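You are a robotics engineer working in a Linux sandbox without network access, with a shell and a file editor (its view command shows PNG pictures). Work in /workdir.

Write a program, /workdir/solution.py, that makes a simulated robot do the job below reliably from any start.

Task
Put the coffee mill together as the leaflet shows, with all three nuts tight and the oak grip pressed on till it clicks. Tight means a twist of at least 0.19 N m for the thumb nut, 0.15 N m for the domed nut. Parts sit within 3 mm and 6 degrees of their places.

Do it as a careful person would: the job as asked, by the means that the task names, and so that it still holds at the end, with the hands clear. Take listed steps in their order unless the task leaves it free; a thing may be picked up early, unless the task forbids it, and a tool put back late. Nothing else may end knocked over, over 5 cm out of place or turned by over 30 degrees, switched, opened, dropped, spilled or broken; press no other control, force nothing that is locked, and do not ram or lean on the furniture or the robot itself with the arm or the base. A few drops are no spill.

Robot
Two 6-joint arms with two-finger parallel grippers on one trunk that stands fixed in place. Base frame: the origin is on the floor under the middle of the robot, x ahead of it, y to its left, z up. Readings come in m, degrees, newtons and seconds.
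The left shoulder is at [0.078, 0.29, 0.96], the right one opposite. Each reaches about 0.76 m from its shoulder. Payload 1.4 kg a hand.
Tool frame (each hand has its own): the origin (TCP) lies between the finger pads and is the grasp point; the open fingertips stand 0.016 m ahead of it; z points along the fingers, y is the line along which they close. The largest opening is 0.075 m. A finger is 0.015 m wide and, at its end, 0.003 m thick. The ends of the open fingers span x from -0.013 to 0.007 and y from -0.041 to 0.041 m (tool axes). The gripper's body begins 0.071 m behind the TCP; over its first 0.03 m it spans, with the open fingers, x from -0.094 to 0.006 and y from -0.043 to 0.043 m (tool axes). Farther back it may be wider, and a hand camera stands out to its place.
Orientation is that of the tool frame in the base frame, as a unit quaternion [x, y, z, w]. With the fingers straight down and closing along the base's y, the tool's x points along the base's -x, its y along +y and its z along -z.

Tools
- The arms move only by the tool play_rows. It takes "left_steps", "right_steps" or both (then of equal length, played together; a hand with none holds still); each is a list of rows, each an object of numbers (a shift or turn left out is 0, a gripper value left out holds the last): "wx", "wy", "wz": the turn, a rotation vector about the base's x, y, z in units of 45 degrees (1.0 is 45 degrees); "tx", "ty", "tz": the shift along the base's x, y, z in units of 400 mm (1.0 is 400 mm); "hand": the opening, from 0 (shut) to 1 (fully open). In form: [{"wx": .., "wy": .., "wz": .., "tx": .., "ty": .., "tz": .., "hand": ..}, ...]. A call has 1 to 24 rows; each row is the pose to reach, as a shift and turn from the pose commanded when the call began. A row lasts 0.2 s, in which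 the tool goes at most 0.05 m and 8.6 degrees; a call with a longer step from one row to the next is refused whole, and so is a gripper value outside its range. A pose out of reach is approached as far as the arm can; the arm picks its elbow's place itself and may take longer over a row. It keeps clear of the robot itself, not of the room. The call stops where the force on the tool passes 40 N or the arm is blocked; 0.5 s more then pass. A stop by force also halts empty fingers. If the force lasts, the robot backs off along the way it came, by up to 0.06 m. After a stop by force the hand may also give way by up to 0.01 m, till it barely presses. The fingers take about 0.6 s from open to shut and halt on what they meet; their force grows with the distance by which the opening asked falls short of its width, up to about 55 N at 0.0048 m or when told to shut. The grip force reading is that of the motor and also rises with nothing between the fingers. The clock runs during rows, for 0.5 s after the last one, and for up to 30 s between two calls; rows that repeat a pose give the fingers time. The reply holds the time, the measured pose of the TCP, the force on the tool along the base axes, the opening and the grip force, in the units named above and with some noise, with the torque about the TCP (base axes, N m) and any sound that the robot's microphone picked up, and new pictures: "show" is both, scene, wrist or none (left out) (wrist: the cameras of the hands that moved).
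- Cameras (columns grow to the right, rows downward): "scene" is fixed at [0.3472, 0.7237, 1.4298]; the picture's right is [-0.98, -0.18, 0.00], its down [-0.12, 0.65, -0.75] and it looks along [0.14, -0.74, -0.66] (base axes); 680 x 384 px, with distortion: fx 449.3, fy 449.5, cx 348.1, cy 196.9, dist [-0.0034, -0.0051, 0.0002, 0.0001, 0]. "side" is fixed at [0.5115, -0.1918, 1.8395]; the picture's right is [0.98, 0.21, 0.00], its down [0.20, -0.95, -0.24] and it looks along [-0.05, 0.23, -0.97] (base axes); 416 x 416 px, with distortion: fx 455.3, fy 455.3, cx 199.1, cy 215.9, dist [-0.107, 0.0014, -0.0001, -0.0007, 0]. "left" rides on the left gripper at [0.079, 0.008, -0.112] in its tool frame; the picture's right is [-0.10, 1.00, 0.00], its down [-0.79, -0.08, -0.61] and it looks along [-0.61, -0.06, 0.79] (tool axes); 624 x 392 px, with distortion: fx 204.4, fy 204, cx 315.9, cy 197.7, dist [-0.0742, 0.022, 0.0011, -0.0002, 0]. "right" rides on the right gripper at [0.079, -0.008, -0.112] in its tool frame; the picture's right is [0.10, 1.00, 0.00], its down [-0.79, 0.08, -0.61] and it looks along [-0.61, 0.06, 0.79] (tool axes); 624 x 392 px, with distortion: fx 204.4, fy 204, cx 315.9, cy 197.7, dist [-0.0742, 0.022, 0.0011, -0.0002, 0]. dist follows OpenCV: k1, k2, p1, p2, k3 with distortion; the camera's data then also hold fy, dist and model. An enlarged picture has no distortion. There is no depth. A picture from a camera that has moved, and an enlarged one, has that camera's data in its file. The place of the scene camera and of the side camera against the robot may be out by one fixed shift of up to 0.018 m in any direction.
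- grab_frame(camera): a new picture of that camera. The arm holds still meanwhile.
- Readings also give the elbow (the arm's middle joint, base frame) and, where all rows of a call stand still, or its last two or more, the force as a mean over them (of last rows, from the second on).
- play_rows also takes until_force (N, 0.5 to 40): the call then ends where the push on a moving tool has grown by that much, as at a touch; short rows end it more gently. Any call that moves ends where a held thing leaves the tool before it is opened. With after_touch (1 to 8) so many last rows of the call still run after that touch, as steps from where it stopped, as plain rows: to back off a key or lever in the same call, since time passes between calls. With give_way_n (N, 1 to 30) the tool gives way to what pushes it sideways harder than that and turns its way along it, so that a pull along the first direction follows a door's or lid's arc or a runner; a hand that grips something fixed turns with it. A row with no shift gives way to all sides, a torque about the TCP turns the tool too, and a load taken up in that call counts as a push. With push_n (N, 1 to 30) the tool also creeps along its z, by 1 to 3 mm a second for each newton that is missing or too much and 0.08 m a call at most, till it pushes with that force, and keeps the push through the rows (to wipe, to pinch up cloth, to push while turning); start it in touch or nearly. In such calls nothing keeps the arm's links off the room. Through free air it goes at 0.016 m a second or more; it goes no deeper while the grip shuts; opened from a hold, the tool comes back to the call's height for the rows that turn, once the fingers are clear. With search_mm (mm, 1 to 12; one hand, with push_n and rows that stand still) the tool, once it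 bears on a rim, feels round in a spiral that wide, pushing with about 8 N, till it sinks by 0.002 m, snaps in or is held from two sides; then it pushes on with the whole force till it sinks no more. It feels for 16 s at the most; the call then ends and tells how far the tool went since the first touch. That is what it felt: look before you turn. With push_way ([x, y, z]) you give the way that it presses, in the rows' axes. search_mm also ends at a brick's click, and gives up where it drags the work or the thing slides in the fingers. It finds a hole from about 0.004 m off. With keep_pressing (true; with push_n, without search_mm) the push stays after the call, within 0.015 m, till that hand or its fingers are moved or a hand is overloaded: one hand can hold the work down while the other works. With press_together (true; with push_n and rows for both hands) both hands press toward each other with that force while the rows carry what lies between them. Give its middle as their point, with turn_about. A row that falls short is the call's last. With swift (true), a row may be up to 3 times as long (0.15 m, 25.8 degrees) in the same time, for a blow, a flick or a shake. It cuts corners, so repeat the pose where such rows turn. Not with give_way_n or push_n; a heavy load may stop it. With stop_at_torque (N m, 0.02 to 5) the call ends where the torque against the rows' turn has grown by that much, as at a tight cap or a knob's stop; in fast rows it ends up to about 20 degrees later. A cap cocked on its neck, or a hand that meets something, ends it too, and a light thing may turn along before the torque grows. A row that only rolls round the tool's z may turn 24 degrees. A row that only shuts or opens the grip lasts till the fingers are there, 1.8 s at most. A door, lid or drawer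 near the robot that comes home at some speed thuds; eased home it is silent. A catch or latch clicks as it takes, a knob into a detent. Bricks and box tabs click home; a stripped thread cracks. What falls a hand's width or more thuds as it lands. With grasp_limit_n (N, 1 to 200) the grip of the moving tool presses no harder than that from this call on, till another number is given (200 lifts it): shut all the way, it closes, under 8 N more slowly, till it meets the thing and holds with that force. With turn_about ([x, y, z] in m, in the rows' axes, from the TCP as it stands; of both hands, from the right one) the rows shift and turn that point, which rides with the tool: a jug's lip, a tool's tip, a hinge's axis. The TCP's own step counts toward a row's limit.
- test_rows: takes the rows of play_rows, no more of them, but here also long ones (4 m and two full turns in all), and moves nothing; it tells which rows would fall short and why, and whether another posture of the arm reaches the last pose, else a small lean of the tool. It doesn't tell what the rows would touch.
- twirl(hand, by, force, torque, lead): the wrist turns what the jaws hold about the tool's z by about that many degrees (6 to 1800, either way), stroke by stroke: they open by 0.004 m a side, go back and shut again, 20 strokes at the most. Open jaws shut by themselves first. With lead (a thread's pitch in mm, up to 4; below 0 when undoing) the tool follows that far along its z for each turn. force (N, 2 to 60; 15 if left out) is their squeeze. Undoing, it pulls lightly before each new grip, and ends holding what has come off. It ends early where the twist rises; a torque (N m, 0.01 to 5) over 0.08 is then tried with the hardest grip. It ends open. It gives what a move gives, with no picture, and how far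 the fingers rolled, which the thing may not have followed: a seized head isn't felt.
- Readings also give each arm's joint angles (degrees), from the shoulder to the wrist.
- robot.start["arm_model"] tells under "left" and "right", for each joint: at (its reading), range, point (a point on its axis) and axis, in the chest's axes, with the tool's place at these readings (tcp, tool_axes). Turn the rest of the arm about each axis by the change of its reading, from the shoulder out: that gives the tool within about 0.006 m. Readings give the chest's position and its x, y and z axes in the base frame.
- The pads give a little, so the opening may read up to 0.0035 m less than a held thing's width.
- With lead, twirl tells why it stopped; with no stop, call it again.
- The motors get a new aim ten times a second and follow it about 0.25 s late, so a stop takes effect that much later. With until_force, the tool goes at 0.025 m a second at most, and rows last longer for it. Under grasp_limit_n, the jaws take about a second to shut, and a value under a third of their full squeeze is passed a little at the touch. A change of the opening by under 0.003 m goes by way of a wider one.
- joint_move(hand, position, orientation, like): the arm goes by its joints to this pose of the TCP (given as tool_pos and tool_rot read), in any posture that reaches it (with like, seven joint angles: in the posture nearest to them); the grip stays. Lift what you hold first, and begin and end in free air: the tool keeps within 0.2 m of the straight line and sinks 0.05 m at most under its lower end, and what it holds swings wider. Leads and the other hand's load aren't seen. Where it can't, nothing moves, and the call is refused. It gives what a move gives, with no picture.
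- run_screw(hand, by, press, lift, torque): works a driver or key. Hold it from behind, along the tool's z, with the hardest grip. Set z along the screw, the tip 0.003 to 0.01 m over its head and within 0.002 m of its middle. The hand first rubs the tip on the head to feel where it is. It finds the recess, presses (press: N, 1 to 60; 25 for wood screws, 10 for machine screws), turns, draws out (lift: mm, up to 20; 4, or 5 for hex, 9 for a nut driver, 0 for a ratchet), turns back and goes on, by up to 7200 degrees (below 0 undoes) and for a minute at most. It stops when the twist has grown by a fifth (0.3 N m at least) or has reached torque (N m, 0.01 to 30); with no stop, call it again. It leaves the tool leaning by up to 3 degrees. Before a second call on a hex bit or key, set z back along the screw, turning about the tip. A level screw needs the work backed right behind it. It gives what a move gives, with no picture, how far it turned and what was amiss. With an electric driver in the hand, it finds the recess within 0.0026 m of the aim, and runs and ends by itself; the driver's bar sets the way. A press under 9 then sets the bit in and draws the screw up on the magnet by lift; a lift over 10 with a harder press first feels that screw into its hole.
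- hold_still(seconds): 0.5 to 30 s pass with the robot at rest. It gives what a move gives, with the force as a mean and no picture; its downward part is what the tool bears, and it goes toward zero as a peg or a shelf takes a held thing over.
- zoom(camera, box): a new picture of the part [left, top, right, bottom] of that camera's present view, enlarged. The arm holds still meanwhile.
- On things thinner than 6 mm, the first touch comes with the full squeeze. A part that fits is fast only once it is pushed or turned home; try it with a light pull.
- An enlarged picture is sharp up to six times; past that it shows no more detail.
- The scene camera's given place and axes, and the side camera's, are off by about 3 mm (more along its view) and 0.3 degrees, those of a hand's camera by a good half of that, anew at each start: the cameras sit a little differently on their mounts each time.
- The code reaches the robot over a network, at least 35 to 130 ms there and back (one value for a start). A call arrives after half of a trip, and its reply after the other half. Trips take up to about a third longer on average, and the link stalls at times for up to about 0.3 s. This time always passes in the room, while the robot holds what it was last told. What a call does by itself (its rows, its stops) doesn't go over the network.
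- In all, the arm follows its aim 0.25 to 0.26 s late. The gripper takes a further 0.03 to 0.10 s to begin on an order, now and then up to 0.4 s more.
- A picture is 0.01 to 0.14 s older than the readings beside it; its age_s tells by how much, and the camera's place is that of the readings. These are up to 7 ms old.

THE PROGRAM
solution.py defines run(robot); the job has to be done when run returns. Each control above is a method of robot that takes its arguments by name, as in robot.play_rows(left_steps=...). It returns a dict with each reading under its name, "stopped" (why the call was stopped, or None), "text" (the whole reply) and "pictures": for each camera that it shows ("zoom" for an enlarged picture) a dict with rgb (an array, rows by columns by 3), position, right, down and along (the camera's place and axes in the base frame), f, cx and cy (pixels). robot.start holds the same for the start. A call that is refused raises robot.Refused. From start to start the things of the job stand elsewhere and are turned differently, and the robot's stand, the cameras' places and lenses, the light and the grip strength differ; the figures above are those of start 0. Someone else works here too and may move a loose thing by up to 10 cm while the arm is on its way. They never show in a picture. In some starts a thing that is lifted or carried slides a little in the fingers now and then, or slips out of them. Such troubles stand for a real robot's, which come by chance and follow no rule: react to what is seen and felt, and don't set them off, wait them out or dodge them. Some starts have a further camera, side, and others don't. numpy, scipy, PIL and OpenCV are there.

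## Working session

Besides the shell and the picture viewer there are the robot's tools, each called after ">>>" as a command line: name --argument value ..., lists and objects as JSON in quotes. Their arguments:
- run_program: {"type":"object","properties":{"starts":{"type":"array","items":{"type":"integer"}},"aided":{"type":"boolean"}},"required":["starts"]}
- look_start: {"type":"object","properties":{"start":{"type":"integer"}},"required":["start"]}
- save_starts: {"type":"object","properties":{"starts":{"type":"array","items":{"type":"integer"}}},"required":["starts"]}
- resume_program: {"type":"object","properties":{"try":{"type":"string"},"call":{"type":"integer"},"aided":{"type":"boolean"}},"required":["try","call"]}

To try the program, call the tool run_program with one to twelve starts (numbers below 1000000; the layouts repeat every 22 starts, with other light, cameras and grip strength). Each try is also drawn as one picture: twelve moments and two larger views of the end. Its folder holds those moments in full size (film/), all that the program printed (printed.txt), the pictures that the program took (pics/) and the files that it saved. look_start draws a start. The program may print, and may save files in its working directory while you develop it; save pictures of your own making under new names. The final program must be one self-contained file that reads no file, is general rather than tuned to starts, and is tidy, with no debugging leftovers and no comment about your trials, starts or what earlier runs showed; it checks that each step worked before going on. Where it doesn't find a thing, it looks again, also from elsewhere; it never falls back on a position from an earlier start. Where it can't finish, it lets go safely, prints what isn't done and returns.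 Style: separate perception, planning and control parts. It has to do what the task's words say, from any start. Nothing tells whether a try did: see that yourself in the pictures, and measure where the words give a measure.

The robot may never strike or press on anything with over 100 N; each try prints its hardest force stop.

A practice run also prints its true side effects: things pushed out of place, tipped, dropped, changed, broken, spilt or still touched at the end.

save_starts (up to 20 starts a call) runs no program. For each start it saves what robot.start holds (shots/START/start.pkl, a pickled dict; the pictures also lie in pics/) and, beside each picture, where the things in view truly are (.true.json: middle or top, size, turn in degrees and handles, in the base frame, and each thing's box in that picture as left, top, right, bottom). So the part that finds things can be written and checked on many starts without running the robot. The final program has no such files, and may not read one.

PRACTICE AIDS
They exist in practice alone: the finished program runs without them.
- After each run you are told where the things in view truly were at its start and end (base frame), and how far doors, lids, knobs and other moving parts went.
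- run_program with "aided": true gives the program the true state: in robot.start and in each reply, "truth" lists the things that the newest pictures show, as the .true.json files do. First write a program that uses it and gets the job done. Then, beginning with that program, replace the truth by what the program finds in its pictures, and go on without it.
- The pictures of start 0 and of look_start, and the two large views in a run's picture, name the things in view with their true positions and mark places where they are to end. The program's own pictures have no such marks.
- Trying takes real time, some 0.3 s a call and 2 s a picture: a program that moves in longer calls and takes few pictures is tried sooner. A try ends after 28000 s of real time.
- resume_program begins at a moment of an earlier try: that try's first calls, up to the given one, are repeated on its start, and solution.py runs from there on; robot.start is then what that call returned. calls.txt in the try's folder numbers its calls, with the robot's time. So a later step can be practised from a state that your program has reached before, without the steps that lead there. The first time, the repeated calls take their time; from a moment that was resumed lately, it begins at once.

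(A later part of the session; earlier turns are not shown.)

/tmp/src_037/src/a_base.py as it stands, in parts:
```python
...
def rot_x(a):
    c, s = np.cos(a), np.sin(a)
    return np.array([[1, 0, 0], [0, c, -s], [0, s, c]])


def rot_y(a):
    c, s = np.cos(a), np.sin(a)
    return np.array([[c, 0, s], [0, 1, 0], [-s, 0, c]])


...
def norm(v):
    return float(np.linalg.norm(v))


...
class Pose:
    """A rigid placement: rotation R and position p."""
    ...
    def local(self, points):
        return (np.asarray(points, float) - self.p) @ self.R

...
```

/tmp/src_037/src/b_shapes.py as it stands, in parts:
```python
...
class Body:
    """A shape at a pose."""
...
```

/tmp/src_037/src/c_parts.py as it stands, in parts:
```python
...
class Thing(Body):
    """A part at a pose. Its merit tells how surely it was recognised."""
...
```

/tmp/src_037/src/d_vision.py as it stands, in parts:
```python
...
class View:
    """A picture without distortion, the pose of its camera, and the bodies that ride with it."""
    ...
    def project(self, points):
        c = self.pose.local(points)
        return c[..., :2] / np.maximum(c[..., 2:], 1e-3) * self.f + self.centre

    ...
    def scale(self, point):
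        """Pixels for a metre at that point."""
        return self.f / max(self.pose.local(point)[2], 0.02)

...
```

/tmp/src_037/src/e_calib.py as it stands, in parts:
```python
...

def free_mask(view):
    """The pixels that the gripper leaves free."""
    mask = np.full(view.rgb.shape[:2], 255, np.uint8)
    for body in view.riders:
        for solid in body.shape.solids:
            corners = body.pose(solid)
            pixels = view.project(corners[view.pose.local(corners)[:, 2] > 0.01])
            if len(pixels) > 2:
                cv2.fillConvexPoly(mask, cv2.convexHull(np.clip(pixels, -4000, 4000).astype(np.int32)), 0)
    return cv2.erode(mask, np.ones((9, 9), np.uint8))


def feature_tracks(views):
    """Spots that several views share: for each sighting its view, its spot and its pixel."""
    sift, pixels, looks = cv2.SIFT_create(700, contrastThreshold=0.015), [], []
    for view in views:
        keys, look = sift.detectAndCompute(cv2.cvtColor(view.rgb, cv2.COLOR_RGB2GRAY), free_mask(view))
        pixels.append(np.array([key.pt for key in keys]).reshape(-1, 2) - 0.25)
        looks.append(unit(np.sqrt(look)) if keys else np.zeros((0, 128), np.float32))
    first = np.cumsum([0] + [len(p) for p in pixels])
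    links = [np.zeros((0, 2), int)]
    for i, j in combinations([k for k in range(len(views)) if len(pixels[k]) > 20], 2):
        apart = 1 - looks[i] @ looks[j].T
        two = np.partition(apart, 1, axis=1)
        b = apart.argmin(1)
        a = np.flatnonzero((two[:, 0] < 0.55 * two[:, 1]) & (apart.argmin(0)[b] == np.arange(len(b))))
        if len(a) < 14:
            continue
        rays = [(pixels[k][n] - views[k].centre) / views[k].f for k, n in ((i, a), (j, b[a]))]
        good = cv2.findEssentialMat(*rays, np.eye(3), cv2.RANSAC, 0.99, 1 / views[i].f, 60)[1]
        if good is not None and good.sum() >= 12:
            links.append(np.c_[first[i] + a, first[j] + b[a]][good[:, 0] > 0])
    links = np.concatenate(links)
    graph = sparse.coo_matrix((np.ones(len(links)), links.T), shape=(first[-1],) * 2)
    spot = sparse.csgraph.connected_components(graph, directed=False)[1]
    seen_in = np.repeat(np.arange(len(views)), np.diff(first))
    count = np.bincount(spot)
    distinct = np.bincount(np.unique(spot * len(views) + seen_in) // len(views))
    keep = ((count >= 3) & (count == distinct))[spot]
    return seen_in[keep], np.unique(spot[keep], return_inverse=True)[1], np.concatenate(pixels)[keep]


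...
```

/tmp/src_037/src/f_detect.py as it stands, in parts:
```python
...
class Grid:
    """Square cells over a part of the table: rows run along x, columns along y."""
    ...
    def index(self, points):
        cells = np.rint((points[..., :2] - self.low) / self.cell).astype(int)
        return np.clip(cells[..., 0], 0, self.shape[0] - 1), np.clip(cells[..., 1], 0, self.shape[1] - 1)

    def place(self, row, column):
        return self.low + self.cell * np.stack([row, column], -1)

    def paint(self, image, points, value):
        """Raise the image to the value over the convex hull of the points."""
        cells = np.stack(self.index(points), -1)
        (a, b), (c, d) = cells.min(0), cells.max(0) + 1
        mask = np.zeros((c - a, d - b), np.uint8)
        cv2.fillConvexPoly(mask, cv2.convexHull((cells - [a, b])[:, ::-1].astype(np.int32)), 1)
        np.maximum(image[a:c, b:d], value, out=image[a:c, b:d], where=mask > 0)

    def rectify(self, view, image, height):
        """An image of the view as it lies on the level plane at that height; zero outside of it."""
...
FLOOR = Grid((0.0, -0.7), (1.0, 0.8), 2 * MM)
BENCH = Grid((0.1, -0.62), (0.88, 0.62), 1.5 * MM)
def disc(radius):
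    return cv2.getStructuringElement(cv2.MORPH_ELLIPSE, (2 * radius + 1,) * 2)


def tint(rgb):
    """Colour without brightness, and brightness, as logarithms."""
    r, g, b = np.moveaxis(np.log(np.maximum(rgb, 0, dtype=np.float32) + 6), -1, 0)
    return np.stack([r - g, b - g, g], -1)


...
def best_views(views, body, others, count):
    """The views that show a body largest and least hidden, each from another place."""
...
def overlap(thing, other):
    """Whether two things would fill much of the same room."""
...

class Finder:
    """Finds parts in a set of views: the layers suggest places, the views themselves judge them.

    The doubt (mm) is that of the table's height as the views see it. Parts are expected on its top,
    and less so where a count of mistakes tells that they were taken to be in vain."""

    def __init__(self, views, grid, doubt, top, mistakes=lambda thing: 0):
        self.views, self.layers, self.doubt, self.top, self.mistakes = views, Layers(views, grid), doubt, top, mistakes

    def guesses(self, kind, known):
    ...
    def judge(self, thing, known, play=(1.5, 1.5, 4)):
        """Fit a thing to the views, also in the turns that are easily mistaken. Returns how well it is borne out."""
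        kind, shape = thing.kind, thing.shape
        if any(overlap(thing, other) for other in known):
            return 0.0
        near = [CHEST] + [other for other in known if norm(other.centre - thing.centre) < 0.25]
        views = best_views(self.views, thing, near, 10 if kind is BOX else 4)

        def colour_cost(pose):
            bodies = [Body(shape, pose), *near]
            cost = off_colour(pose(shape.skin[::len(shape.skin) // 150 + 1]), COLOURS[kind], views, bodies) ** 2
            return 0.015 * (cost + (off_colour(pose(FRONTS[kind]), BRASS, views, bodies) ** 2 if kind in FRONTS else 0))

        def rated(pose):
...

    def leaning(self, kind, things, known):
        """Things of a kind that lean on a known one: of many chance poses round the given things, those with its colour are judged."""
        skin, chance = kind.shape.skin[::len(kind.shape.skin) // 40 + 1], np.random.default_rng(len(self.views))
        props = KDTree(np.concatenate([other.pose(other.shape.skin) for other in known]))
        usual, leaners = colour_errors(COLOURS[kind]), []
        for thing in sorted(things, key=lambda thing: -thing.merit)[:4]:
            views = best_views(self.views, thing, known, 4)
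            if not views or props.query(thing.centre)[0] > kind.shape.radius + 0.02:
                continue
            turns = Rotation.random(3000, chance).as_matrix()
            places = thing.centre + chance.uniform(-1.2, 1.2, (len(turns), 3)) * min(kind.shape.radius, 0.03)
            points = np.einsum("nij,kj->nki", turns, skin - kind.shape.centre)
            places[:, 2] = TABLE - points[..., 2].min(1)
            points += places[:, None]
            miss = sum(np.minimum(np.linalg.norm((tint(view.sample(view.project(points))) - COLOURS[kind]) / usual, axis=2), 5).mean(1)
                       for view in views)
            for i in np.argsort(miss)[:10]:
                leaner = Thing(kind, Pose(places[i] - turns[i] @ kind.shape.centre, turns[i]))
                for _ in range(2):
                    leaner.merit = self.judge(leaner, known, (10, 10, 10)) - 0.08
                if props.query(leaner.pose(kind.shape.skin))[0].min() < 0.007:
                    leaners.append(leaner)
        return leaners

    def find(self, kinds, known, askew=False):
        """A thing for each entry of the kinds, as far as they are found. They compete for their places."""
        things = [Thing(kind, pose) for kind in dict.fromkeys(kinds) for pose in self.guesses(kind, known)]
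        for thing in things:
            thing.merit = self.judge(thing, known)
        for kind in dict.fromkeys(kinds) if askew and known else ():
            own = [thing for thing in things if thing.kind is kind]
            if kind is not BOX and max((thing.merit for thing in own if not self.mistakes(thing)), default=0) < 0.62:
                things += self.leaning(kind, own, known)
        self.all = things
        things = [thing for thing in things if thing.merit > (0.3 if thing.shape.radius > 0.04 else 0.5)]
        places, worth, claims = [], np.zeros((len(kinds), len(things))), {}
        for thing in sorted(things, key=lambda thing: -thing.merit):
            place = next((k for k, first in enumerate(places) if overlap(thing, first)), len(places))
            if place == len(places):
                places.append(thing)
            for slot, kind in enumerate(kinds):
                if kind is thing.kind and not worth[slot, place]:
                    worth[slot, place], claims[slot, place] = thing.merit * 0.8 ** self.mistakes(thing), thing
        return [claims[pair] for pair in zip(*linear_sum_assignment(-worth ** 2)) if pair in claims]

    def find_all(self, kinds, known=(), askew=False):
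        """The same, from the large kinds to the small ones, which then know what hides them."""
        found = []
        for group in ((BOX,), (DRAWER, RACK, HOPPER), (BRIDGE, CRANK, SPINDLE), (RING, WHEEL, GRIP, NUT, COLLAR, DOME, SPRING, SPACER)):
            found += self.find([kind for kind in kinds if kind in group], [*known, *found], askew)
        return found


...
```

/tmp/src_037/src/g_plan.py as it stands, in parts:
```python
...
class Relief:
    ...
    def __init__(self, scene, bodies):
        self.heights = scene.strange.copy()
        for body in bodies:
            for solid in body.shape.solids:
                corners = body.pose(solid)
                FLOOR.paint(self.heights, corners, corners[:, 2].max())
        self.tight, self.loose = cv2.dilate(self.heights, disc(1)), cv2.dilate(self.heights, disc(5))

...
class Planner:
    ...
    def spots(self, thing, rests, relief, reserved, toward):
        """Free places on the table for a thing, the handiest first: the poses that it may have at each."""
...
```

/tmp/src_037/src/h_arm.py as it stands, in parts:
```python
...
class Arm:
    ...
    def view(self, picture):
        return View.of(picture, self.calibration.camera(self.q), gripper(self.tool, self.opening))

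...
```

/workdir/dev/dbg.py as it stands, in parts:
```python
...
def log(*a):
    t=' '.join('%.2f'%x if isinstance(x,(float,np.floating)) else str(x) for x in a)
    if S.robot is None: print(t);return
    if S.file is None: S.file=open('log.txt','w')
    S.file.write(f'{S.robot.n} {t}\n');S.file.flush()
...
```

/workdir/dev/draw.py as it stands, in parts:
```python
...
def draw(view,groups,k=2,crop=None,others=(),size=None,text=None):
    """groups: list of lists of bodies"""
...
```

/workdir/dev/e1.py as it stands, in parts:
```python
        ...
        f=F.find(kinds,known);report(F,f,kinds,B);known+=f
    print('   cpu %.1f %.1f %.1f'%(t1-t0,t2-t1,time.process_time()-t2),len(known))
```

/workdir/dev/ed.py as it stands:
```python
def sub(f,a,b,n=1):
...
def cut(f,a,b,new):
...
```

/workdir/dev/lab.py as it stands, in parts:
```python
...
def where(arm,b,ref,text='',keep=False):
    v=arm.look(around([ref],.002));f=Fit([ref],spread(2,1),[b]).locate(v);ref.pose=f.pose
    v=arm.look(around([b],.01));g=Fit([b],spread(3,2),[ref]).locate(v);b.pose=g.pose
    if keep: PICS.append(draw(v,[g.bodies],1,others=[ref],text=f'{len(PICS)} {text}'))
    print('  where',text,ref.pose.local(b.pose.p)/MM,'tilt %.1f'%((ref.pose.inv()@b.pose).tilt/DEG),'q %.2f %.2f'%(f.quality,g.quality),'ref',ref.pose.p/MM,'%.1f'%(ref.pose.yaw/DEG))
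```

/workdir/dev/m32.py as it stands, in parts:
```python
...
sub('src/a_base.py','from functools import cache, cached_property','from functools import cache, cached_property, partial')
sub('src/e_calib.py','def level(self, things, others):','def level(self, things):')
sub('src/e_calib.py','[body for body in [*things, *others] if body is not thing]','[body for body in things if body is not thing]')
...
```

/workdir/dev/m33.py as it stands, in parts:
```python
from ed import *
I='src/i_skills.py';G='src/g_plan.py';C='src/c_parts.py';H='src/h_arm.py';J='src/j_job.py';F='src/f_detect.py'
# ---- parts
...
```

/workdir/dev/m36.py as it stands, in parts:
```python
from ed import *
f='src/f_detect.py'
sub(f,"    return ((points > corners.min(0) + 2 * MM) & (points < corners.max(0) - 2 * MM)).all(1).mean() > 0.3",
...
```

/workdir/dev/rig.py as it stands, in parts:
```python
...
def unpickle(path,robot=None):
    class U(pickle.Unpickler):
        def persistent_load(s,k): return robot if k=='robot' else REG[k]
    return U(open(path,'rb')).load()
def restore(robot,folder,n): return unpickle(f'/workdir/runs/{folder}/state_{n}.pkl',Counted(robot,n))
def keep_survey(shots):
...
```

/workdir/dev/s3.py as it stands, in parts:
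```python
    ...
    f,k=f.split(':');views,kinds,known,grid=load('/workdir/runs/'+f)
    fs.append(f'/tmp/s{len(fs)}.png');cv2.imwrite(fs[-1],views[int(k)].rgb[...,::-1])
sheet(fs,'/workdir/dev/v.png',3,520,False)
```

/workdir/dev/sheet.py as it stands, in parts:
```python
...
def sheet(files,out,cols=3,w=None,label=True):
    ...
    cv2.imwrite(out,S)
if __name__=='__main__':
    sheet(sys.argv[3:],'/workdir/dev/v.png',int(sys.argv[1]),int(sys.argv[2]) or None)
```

View /workdir/dev/v.png

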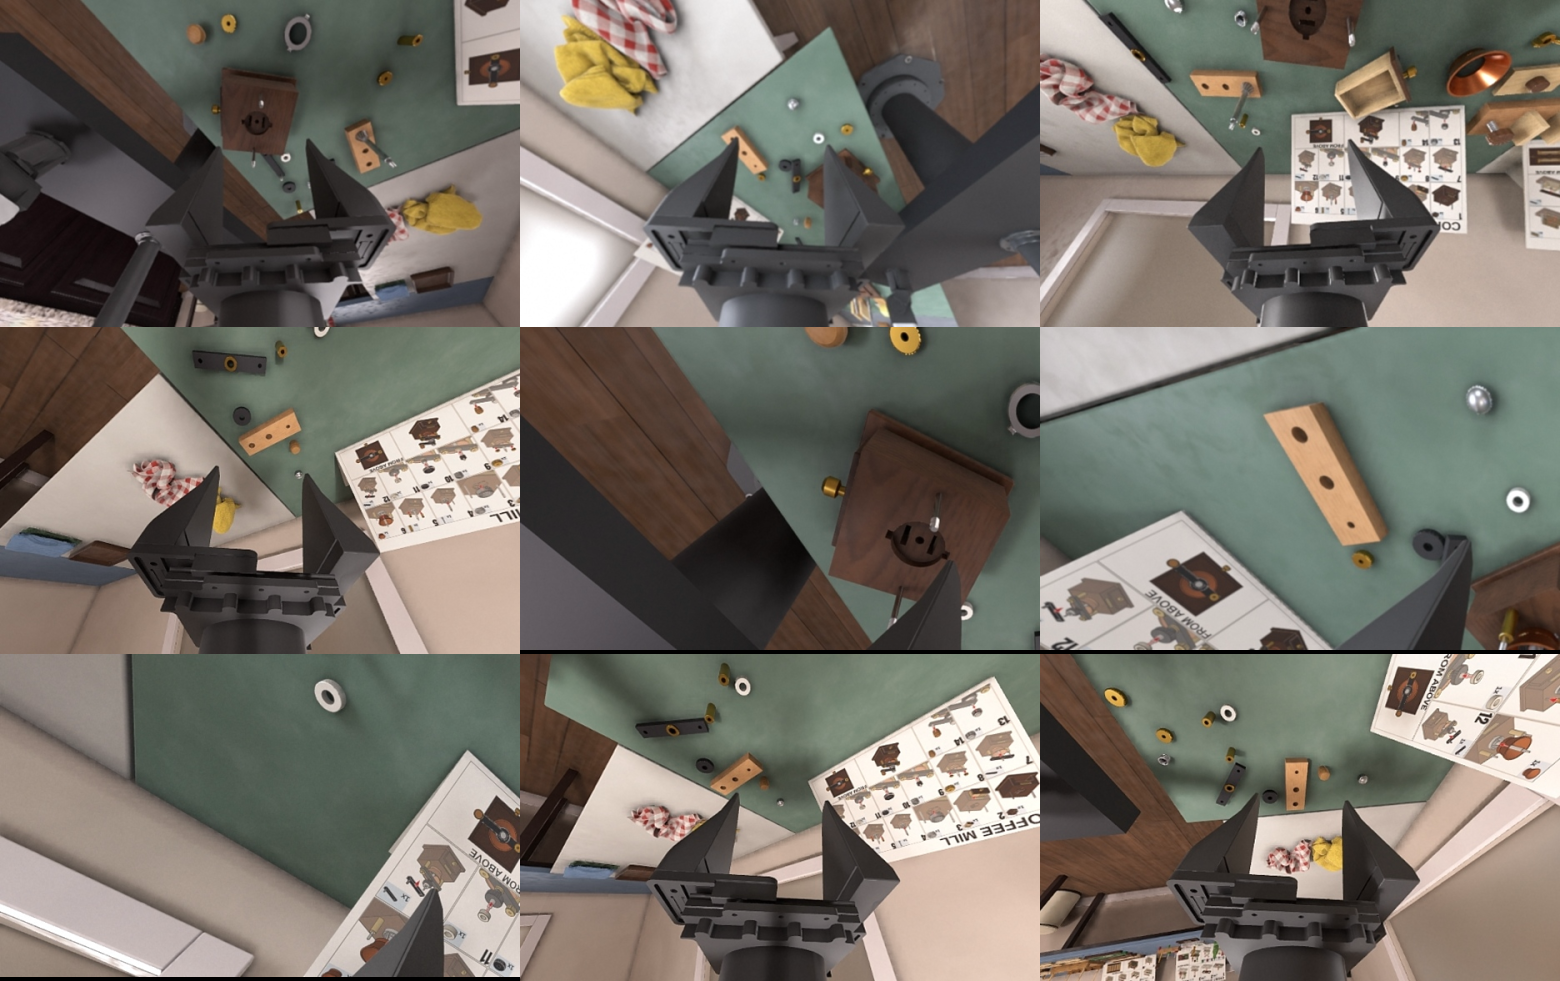

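```bash
cd /workdir; cp -r src /tmp/src_c11; cat dev/ed.py; cat > dev/m38.py <<'E'
from ed import *
cut('src/e_calib.py','def free_mask(view):','def feature_tracks','''def silhouette(view, bodies, margin=0):
    """The pixels that some bodies cover, and those within a margin of them."""
    mask = np.zeros(view.rgb.shape[:2], np.uint8)
    for body in bodies:
        for solid in body.shape.solids:
            corners = body.pose(solid)
            pixels = view.project(corners[view.pose.local(corners)[:, 2] > 0.01])
            if len(pixels) > 2:
                cv2.fillConvexPoly(mask, cv2.convexHull(np.clip(pixels, -4000, 4000).astype(np.int32)), 1)
    return cv2.dilate(mask, np.ones((2 * margin + 1,) * 2, np.uint8)) > 0


def free_mask(view):
    """The pixels that the gripper leaves free."""
    return np.uint8(255) * ~silhouette(view, view.riders, 4)


''')
f='src/f_detect.py'
sub(f,'class Finder:','''def raise_heights(heights, bodies):
    for body in bodies:
        for solid in body.shape.solids:
            corners = body.pose(solid)
            FLOOR.paint(heights, corners, corners[:, 2].max())
    return heights


class Novelty:
    """What the views show of a kind's colour where neither the table nor a known thing accounts for it.

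    In an image for each view such pixels count 1, and those of the bare table -1."""

    GRID = Grid(BENCH.low, BENCH.high, 4 * MM)
    ATTITUDES = (np.eye(3), rot_x(np.pi), rot_x(np.pi / 2), rot_x(-np.pi / 2), rot_y(np.pi / 2), rot_y(-np.pi / 2))

    def __init__(self, kind, views, known, top):
        self.kind, self.known, self.top = kind, known, top
        self.images = {view: self.image(view) for view in views}
        self.ground = cv2.erode(raise_heights(np.full(FLOOR.shape, TABLE, np.float32), known), disc(2))
        self.chance = np.random.default_rng(len(views))

    def image(self, view):
        tints = tint(cv2.blur(view.rgb, (3, 3)))[..., :2]
        rays = view.rays(np.dstack(np.meshgrid(*map(np.arange, view.size))))
        free = ~silhouette(view, [CHEST, *view.riders], 4)
        over = free & self.top[FLOOR.index(view.pose.p + rays * (TABLE - view.pose.p[2]) / np.minimum(rays[..., 2:], -0.01))]
        covers = [silhouette(view, [thing], 3) for thing in self.known]
        shown = over & ~np.any(covers, axis=0)
        if shown.sum() < 3000:
            return np.zeros(free.shape, np.float32)
        bare, own = (np.linalg.norm(tints - colour[:2], axis=-1) for colour in (np.median(tints[shown], axis=0), COLOURS[self.kind]))
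        usual = np.where(over, bare, 0)
        for thing, cover in zip(self.known, covers):
            usual[cover] = np.minimum(usual[cover], np.linalg.norm(tints[cover] - COLOURS[thing.kind][:2], axis=-1) / 3)
        novel = cv2.morphologyEx((usual > own).astype(np.uint8), cv2.MORPH_OPEN, disc(1))
        return cv2.GaussianBlur(novel.astype(np.float32) - (free & (bare < np.minimum(own, 0.12))), (0, 0), 1.5)

    def seeds(self, count):
        """The middles of the spots on which most views agree."""
        grid, size = self.GRID, np.sort(np.ptp(self.kind.shape.corners, axis=0))
        levels, layers = TABLE + size[0] / 2 + np.array([0, 0.015, LID * MM]), []
        for level in levels:
            flats = np.array([grid.rectify(view, image, level) for view, image in self.images.items()])
            layer = np.maximum(flats.sum(0) / (np.abs(flats).sum(0) + 2), 0)
            layers.append(cv2.GaussianBlur(layer, (0, 0), size[1] / 3 / grid.cell))
        best = np.max(layers, axis=0)
        peaks = np.argwhere((best == cv2.dilate(best, disc(6))) & (best > max(0.04, 0.3 * best.max())))
        return [np.array([*grid.place(row, column), levels[np.argmax(layers, axis=0)[row, column]]])
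                for row, column in peaks[np.argsort(-best[tuple(peaks.T)])[:count]]]

    def support(self, points, views):
        """The mean of what the views count at the points (along the last axis but one)."""
        pixels = [view.project(points).astype(np.float32).reshape(-1, points.shape[-2], 2) for view in views]
        return np.mean([cv2.remap(self.images[view], xy, None, cv2.INTER_NEAREST).mean(1) for view, xy in zip(views, pixels)], axis=0)

    def evolve(self, seed, views, R, sway):
        """Let chance poses near an attitude, each lowered onto what lies beneath, strive for support. Returns the best."""
        shape, chance, count = self.kind.shape, self.chance, 200
        skin = shape.skin[chance.permutation(len(shape.skin))[:70]] - shape.centre
        turns = Rotation.from_rotvec(np.outer(chance.uniform(0, 2 * np.pi, count), UP)) * Rotation.from_matrix(R)
        turns, places, worth = turns.as_matrix(), np.tile(seed, (count, 1)), np.full(count, -2.0)
        for size in np.geomspace(1, 0.07, 40):
            turned = Rotation.from_rotvec(chance.normal(0, 0.3 * size, (count, 3)) * [sway, sway, 1]).as_matrix() @ turns
            moved = places * [1, 1, 0] + chance.normal(0, (0.004 + shape.radius / 5) * size, (count, 3)) * [1, 1, 0]
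            points = skin @ turned.transpose(0, 2, 1) + moved[:, None]
            moved[:, 2] = (self.ground[FLOOR.index(points)] - points[..., 2]).max(1)
            new = self.support(points + moved[:, None] * UP, views)
            turns[new > worth], places[new > worth], worth = turned[new > worth], moved[new > worth], np.maximum(new, worth)
            order = np.argsort(worth)
            for values in (turns, places, worth):
                values[order[:20]] = values[order[-20:]]
        best = worth.argmax()
        return worth[best], Pose(places[best] - turns[best] @ shape.centre, turns[best])

    def poses(self):
        """Poses in which a thing of the kind may lie or lean at the likeliest spots."""
        kind, found, attitudes = self.kind, [], []
        for R in (*(rest.R for rest in kind.rests), *self.ATTITUDES):
            if all(R[2] @ like.R @ other[2] < 0.98 for other in attitudes for like in kind.likes):
                attitudes.append(R)
        for seed in self.seeds(3):
            views = best_views(list(self.images), Body(kind.shape, Pose(seed - kind.shape.centre)), self.known, 6)
            found += [self.evolve(seed, views, R, sway) for R in attitudes for sway in (0, 1) if views]
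        log('   novel', [(round(float(worth), 2), round(pose.tilt / DEG), pose.p) for worth, pose in sorted(found, key=lambda p: -p[0])[:4]])
        return [pose for worth, pose in found if worth > max(0.1, 0.55 * max(worth for worth, _ in found))]

    def bears_out(self, thing):
        views = best_views(list(self.images), thing, self.known, 6)
        return float(self.support(thing.pose(thing.shape.skin), views)[0]) if views else 0.0


class Finder:''')
sub(f,'''        if any(overlap(thing, other) for other in known):
            return 0.0
        near =''','''        near =''')
cut(f,'    def leaning(self','        self.all = things','''    def astray(self, kind, things, known):
        """The given things of a kind and those that its colour suggests, in whatever pose, all rated by that colour too."""
        novelty = Novelty(kind, self.views, known, self.top)
        strays = [Thing(kind, pose) for pose in novelty.poses()]
        for stray in strays:
            self.judge(stray, known, (6, 6, 6))
            stray.merit = self.judge(stray, known) - 0.06 * (stray.pose.tilt > 8 * DEG)
        for thing in things + strays:
            thing.novel = novelty.bears_out(thing) if thing.merit > 0.2 else 0
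            thing.merit += 0.3 * min(thing.novel - 0.4, 0.3)
        return things + strays

    def find(self, kinds, known, askew=False):
        """A thing for each entry of the kinds, as far as they are found. They compete for their places."""
        things = []
        for kind in dict.fromkeys(kinds):
            guessed = [Thing(kind, pose) for pose in self.guesses(kind, known)]
            guessed = [thing for thing in guessed if not any(overlap(thing, other) for other in known)]
            for thing in guessed:
                thing.merit = self.judge(thing, known)
            things += self.astray(kind, guessed, known) if askew and kind is not BOX else guessed
''')
sub('src/g_plan.py','''        self.heights = scene.strange.copy()
        for body in bodies:
            for solid in body.shape.solids:
                corners = body.pose(solid)
                FLOOR.paint(self.heights, corners, corners[:, 2].max())
''','''        self.heights = raise_heights(scene.strange.copy(), bodies)
''')
E
cd dev; python m38.py; cd ..; cat > dev/s1.py <<'E'
from rig import *
from draw import draw
from sheet import sheet
import glob
def load(f):
    vs,kinds,known,grid=unpickle(f)
    return [View(cv2.imdecode(j,1),f_,c,p,r) for j,f_,c,p,r in vs],kinds,known,grid
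def top_of(f):
    return unpickle(sorted(glob.glob(os.path.dirname(f)+'/state_*.pkl'))[0]).scene.top
if __name__=='__main__':
  fs=[]
  for f in sys.argv[1:]:
    f='/workdir/runs/'+f;views,kinds,known,grid=load(f);t=time.process_time()
    F=Finder(views,grid,2,top_of(f));found=F.find_all(kinds,known,True)
    print(f[14:],len(views),[k.name for k in kinds],[(t.kind.name,t.centre,round(t.merit,2),round(getattr(t,'novel',0),2),round(t.pose.tilt/DEG)) for t in found],'cpu %.1f'%(time.process_time()-t))
    for t in found:
        for v in best_views(views,t,known,2):
            h=int(max(t.shape.radius*1.4,.035)*v.scale(t.centre))
            im=draw(v,[[t]],1,others=known,text='')[...,::-1];x,y=v.project(t.centre).astype(int)
            im=cv2.resize(np.pad(im,((h,h),(h,h),(0,0)))[y:y+2*h,x:x+2*h],(260,260),interpolation=cv2.INTER_CUBIC);cv2.putText(im,'%s %.2f'%(f[23:-4].replace('search_',''),t.merit),(3,14),0,.5,(0,255,255),1)
            fs.append(f'/tmp/s{len(fs)}.png');cv2.imwrite(fs[-1],im)
  if fs: sheet(fs,'/workdir/dev/v.png',6,260,False)
E
dev/py s1.py 037_start62/search_477.pkl 037_start62/search_561.pkl 037_start57/search_400.pkl 037_start49/search_249.pkl 037_start65/search_221.pkl 037_start65/search_243.pkl 037_start56/search_260.pkl
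```

```text
def sub(f,a,b,n=1):
    f=f if f[0]=='/' else '/workdir/'+f;s=open(f).read();assert s.count(a)>=1,(f,a);open(f,'w').write(s.replace(a,b) if n==0 else s.replace(a,b,n))
def cut(f,a,b,new):
    f=f if f[0]=='/' else '/workdir/'+f;s=open(f).read();i=s.index(a);j=s.index(b,i+1) if b else len(s);open(f,'w').write(s[:i]+new+s[j:])
   novel [(1.0, 0, array([ 0.93, -0.17,  0.74])), (1.0, 60, array([ 0.9 , -0.14,  0.76])), (1.0, 180, array([ 0.93, -0.17,  0.76])), (1.0, 145, array([ 0.91, -0.15,  0.77]))]
037_start62/search_477.pkl 12 ['ring burr'] [] cpu 2.7
   novel [(0.43, 46, array([0.81, 0.59, 0.75])), (0.43, 143, array([0.82, 0.6 , 0.77])), (0.41, 127, array([0.82, 0.6 , 0.77])), (0.38, 129, array([0.82, 0.6 , 0.77]))]
037_start62/search_561.pkl 72 ['ring burr'] [] cpu 10.0
   novel [(1.0, 118, array([0.13, 0.31, 0.79])), (1.0, 115, array([0.14, 0.31, 0.8 ])), (1.0, 54, array([0.15, 0.31, 0.79])), (1.0, 142, array([0.14, 0.32, 0.79]))]
037_start57/search_400.pkl 12 ['bridge'] [('bridge', array([0.46, 0.09, 0.75]), np.float64(0.39), 0.56, 77)] cpu 3.2
   novel [(0.9, 55, array([0.41, 0.32, 0.83])), (0.89, 53, array([0.43, 0.32, 0.81])), (0.88, 56, array([0.46, 0.34, 0.77])), (0.88, 126, array([0.44, 0.4 , 0.77]))]
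037_start49/search_249.pkl 12 ['drawer'] [('drawer', array([0.41, 0.37, 0.77]), np.float64(0.63), 0.83, 3)] cpu 4.0
   novel [(0.09, 164, array([ 0.74, -0.27,  0.88])), (0.08, 19, array([ 0.7 , -0.28,  0.74])), (0.05, 136, array([ 0.71, -0.27,  0.84])), (0.05, 0, array([ 0.73, -0.28,  0.74]))]
037_start65/search_221.pkl 12 ['spindle'] [] cpu 2.2
   novel [(1.0, 126, array([1.11, 0.22, 0.83])), (1.0, 43, array([1.08, 0.27, 0.74])), (0.92, 136, array([1.06, 0.21, 0.84])), (0.79, 0, array([1.08, 0.25, 0.74]))]
037_start65/search_243.pkl 27 ['spindle'] [('spindle', array([1.08, 0.25, 0.81]), np.float64(0.45), 0.81, 4)] cpu 5.4
   novel [(0.72, 85, array([0.75, 0.06, 0.75])), (0.7, 90, array([0.75, 0.06, 0.75])), (0.7, 90, array([0.75, 0.06, 0.75])), (0.56, 62, array([0.65, 0.19, 0.74]))]
037_start56/search_260.pkl 12 ['spacer'] [('spacer', array([0.73, 0.07, 0.74]), np.float64(0.6), 0.7, 92)] cpu 2.7
```

```bash
cd /workdir; cat > dev/s4.py <<'E'
from s1 import *
fs=[]
for a in sys.argv[1:]:
    f,ks=a.split(':');f='/workdir/runs/'+f;views,kinds,known,grid=load(f);top=top_of(f)
    N=Novelty(kinds[0],views,known,top)
    for k in ks.split(','):
        if k=='t':
            fs.append(np.dstack([top*255]*3).astype(np.uint8)[::-1,::-1]);continue
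        v=views[int(k)];e=N.images[v];im=v.rgb.astype(float)
        im[...,0]=np.where(e>.3,255,im[...,0]);im[...,2]=np.where(e<-.3,200,im[...,2]);fs.append(im.astype(np.uint8))
sheet(fs,'/workdir/dev/v.png',3,520,False)
E
dev/py s4.py 037_start62/search_561.pkl:t,0,3,12,15,30 037_start57/search_400.pkl:t,3,6
```

```text
(no output)
```

View /workdir/dev/v.png

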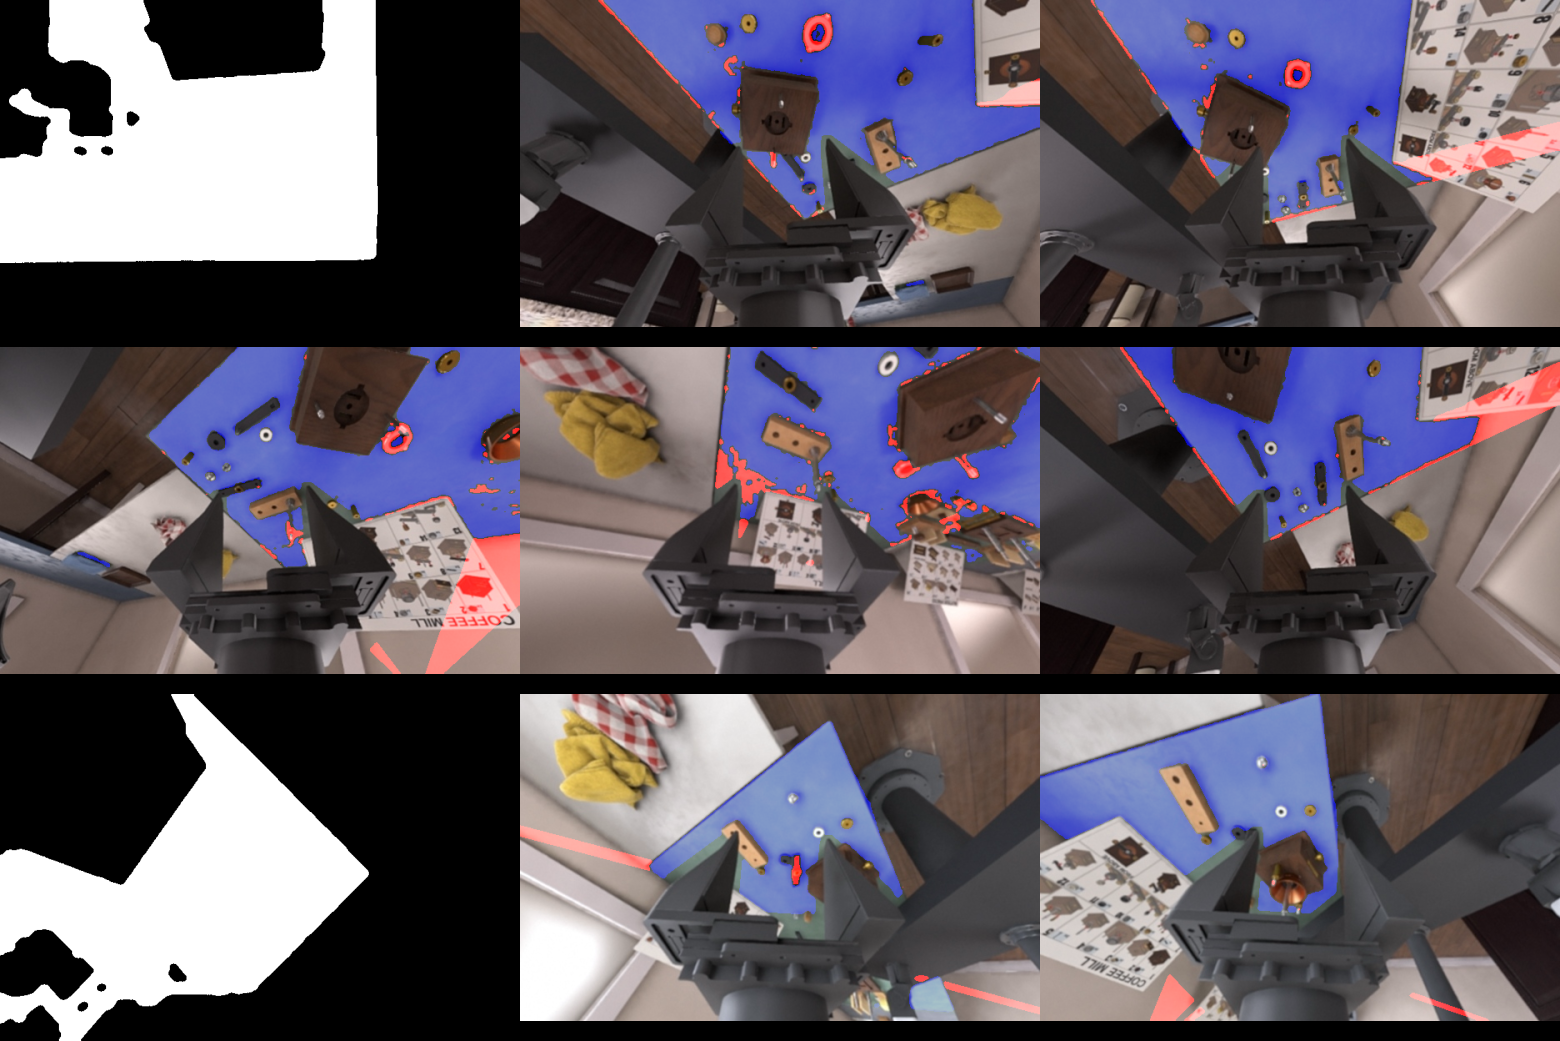

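```bash
cd /workdir; cat > dev/m39.py <<'E'
from ed import *
f='src/f_detect.py'
sub(f,'''        self.kind, self.known, self.top = kind, known, top
''','''        self.kind, self.known = kind, known
        self.top = cv2.erode(top.astype(np.uint8), disc(4), borderValue=0) > 0
''')
sub(f,'''        free = ~silhouette(view, [CHEST, *view.riders], 4)
        over = free & self.top[FLOOR.index(view.pose.p + rays * (TABLE - view.pose.p[2]) / np.minimum(rays[..., 2:], -0.01))]
''','''        free = ~silhouette(view, [CHEST, *view.riders], 4) & (rays[..., 2] < -0.45)
        over = free & self.top[FLOOR.index(view.pose.p + rays * (TABLE - view.pose.p[2]) / np.minimum(rays[..., 2:], -0.1))]
''')
sub(f,'''        best = np.max(layers, axis=0)
        peaks''','''        best = np.max(layers, axis=0) * self.top[FLOOR.index(grid.place(*np.indices(grid.shape)))]
        peaks''')
sub(f,'''            new = self.support(points + moved[:, None] * UP, views)
''','''            new = self.support(points + moved[:, None] * UP, views) - 30 * np.maximum(np.linalg.norm((moved - seed)[:, :2], axis=1) - shape.radius, 0)
''')
sub(f,'np.full(count, -2.0)','np.full(count, -np.inf)')
E
cd dev; python m39.py; cd ..; dev/py s1.py 037_start62/search_477.pkl 037_start62/search_561.pkl 037_start57/search_400.pkl 037_start49/search_249.pkl 037_start65/search_221.pkl 037_start65/search_243.pkl 037_start56/search_260.pkl 037_start57/search_422.pkl 037_start49/search_332.pkl | sed 's/array//g;s/np.float64//g'
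```

```text
   novel [(0.74, 139, ([0.54, 0.2 , 0.77])), (0.69, 38, ([0.53, 0.19, 0.75])), (0.68, 50, ([0.53, 0.19, 0.75])), (0.66, 37, ([0.53, 0.19, 0.75]))]
037_start62/search_477.pkl 12 ['ring burr'] [('ring burr', ([0.53, 0.2 , 0.75]), (0.59), 0.56, 178)] cpu 9.2
   novel [(0.6, 11, ([0.53, 0.2 , 0.74])), (0.57, 14, ([0.53, 0.2 , 0.74])), (0.56, 151, ([0.54, 0.2 , 0.77])), (0.54, 132, ([0.54, 0.2 , 0.77]))]
037_start62/search_561.pkl 72 ['ring burr'] [] cpu 16.6
   novel [(0.99, 71, ([0.15, 0.31, 0.79])), (0.99, 114, ([0.14, 0.31, 0.8 ])), (0.99, 67, ([0.15, 0.31, 0.79])), (0.99, 109, ([0.14, 0.31, 0.79]))]
037_start57/search_400.pkl 12 ['bridge'] [('bridge', ([0.46, 0.09, 0.76]), (0.39), 0.43, 59)] cpu 3.9
   novel [(0.89, 54, ([0.42, 0.32, 0.82])), (0.88, 48, ([0.41, 0.32, 0.8 ])), (0.88, 60, ([0.45, 0.33, 0.77])), (0.86, 56, ([0.43, 0.37, 0.74]))]
037_start49/search_249.pkl 12 ['drawer'] [('drawer', ([0.41, 0.37, 0.77]), (0.63), 0.8, 3)] cpu 4.6
   novel [(0.0, 33, ([ 0.17, -0.23,  0.74])), (0.0, 154, ([ 0.24, -0.3 ,  0.87])), (0.0, 149, ([ 0.24, -0.26,  0.85])), (-0.0, 180, ([ 0.2 , -0.28,  0.88]))]
037_start65/search_221.pkl 12 ['spindle'] [] cpu 2.0
   novel [(0.57, 94, ([ 0.45, -0.02,  0.76])), (0.46, 36, ([0.46, 0.  , 0.73])), (0.44, 94, ([ 0.46, -0.03,  0.75])), (0.43, 140, ([ 0.39, -0.06,  0.85]))]
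037_start65/search_243.pkl 27 ['spindle'] [('spindle', ([0.42, 0.04, 0.75]), (0.77), 0.43, 94)] cpu 5.0
   novel [(0.71, 95, ([0.71, 0.07, 0.75])), (0.7, 90, ([0.75, 0.06, 0.75])), (0.69, 87, ([0.75, 0.06, 0.75])), (0.57, 61, ([0.65, 0.19, 0.75]))]
037_start56/search_260.pkl 12 ['spacer'] [('spacer', ([0.73, 0.07, 0.74]), (0.6), 0.7, 92)] cpu 2.8
   novel [(0.6, 109, ([0.47, 0.09, 0.76])), (0.59, 90, ([0.47, 0.1 , 0.75])), (0.57, 66, ([0.46, 0.09, 0.75])), (0.56, 95, ([0.47, 0.09, 0.75]))]
037_start57/search_422.pkl 27 ['bridge'] [('bridge', ([0.46, 0.1 , 0.75]), (0.54), 0.39, 29)] cpu 6.9
   novel [(0.89, 16, ([0.36, 0.38, 0.76])), (0.87, 4, ([0.36, 0.38, 0.75])), (0.87, 171, ([0.37, 0.39, 0.8 ])), (0.85, 65, ([0.42, 0.37, 0.74]))]
037_start49/search_332.pkl 72 ['drawer'] [('drawer', ([0.41, 0.37, 0.77]), (0.69), 0.81, 6)] cpu 11.5
```

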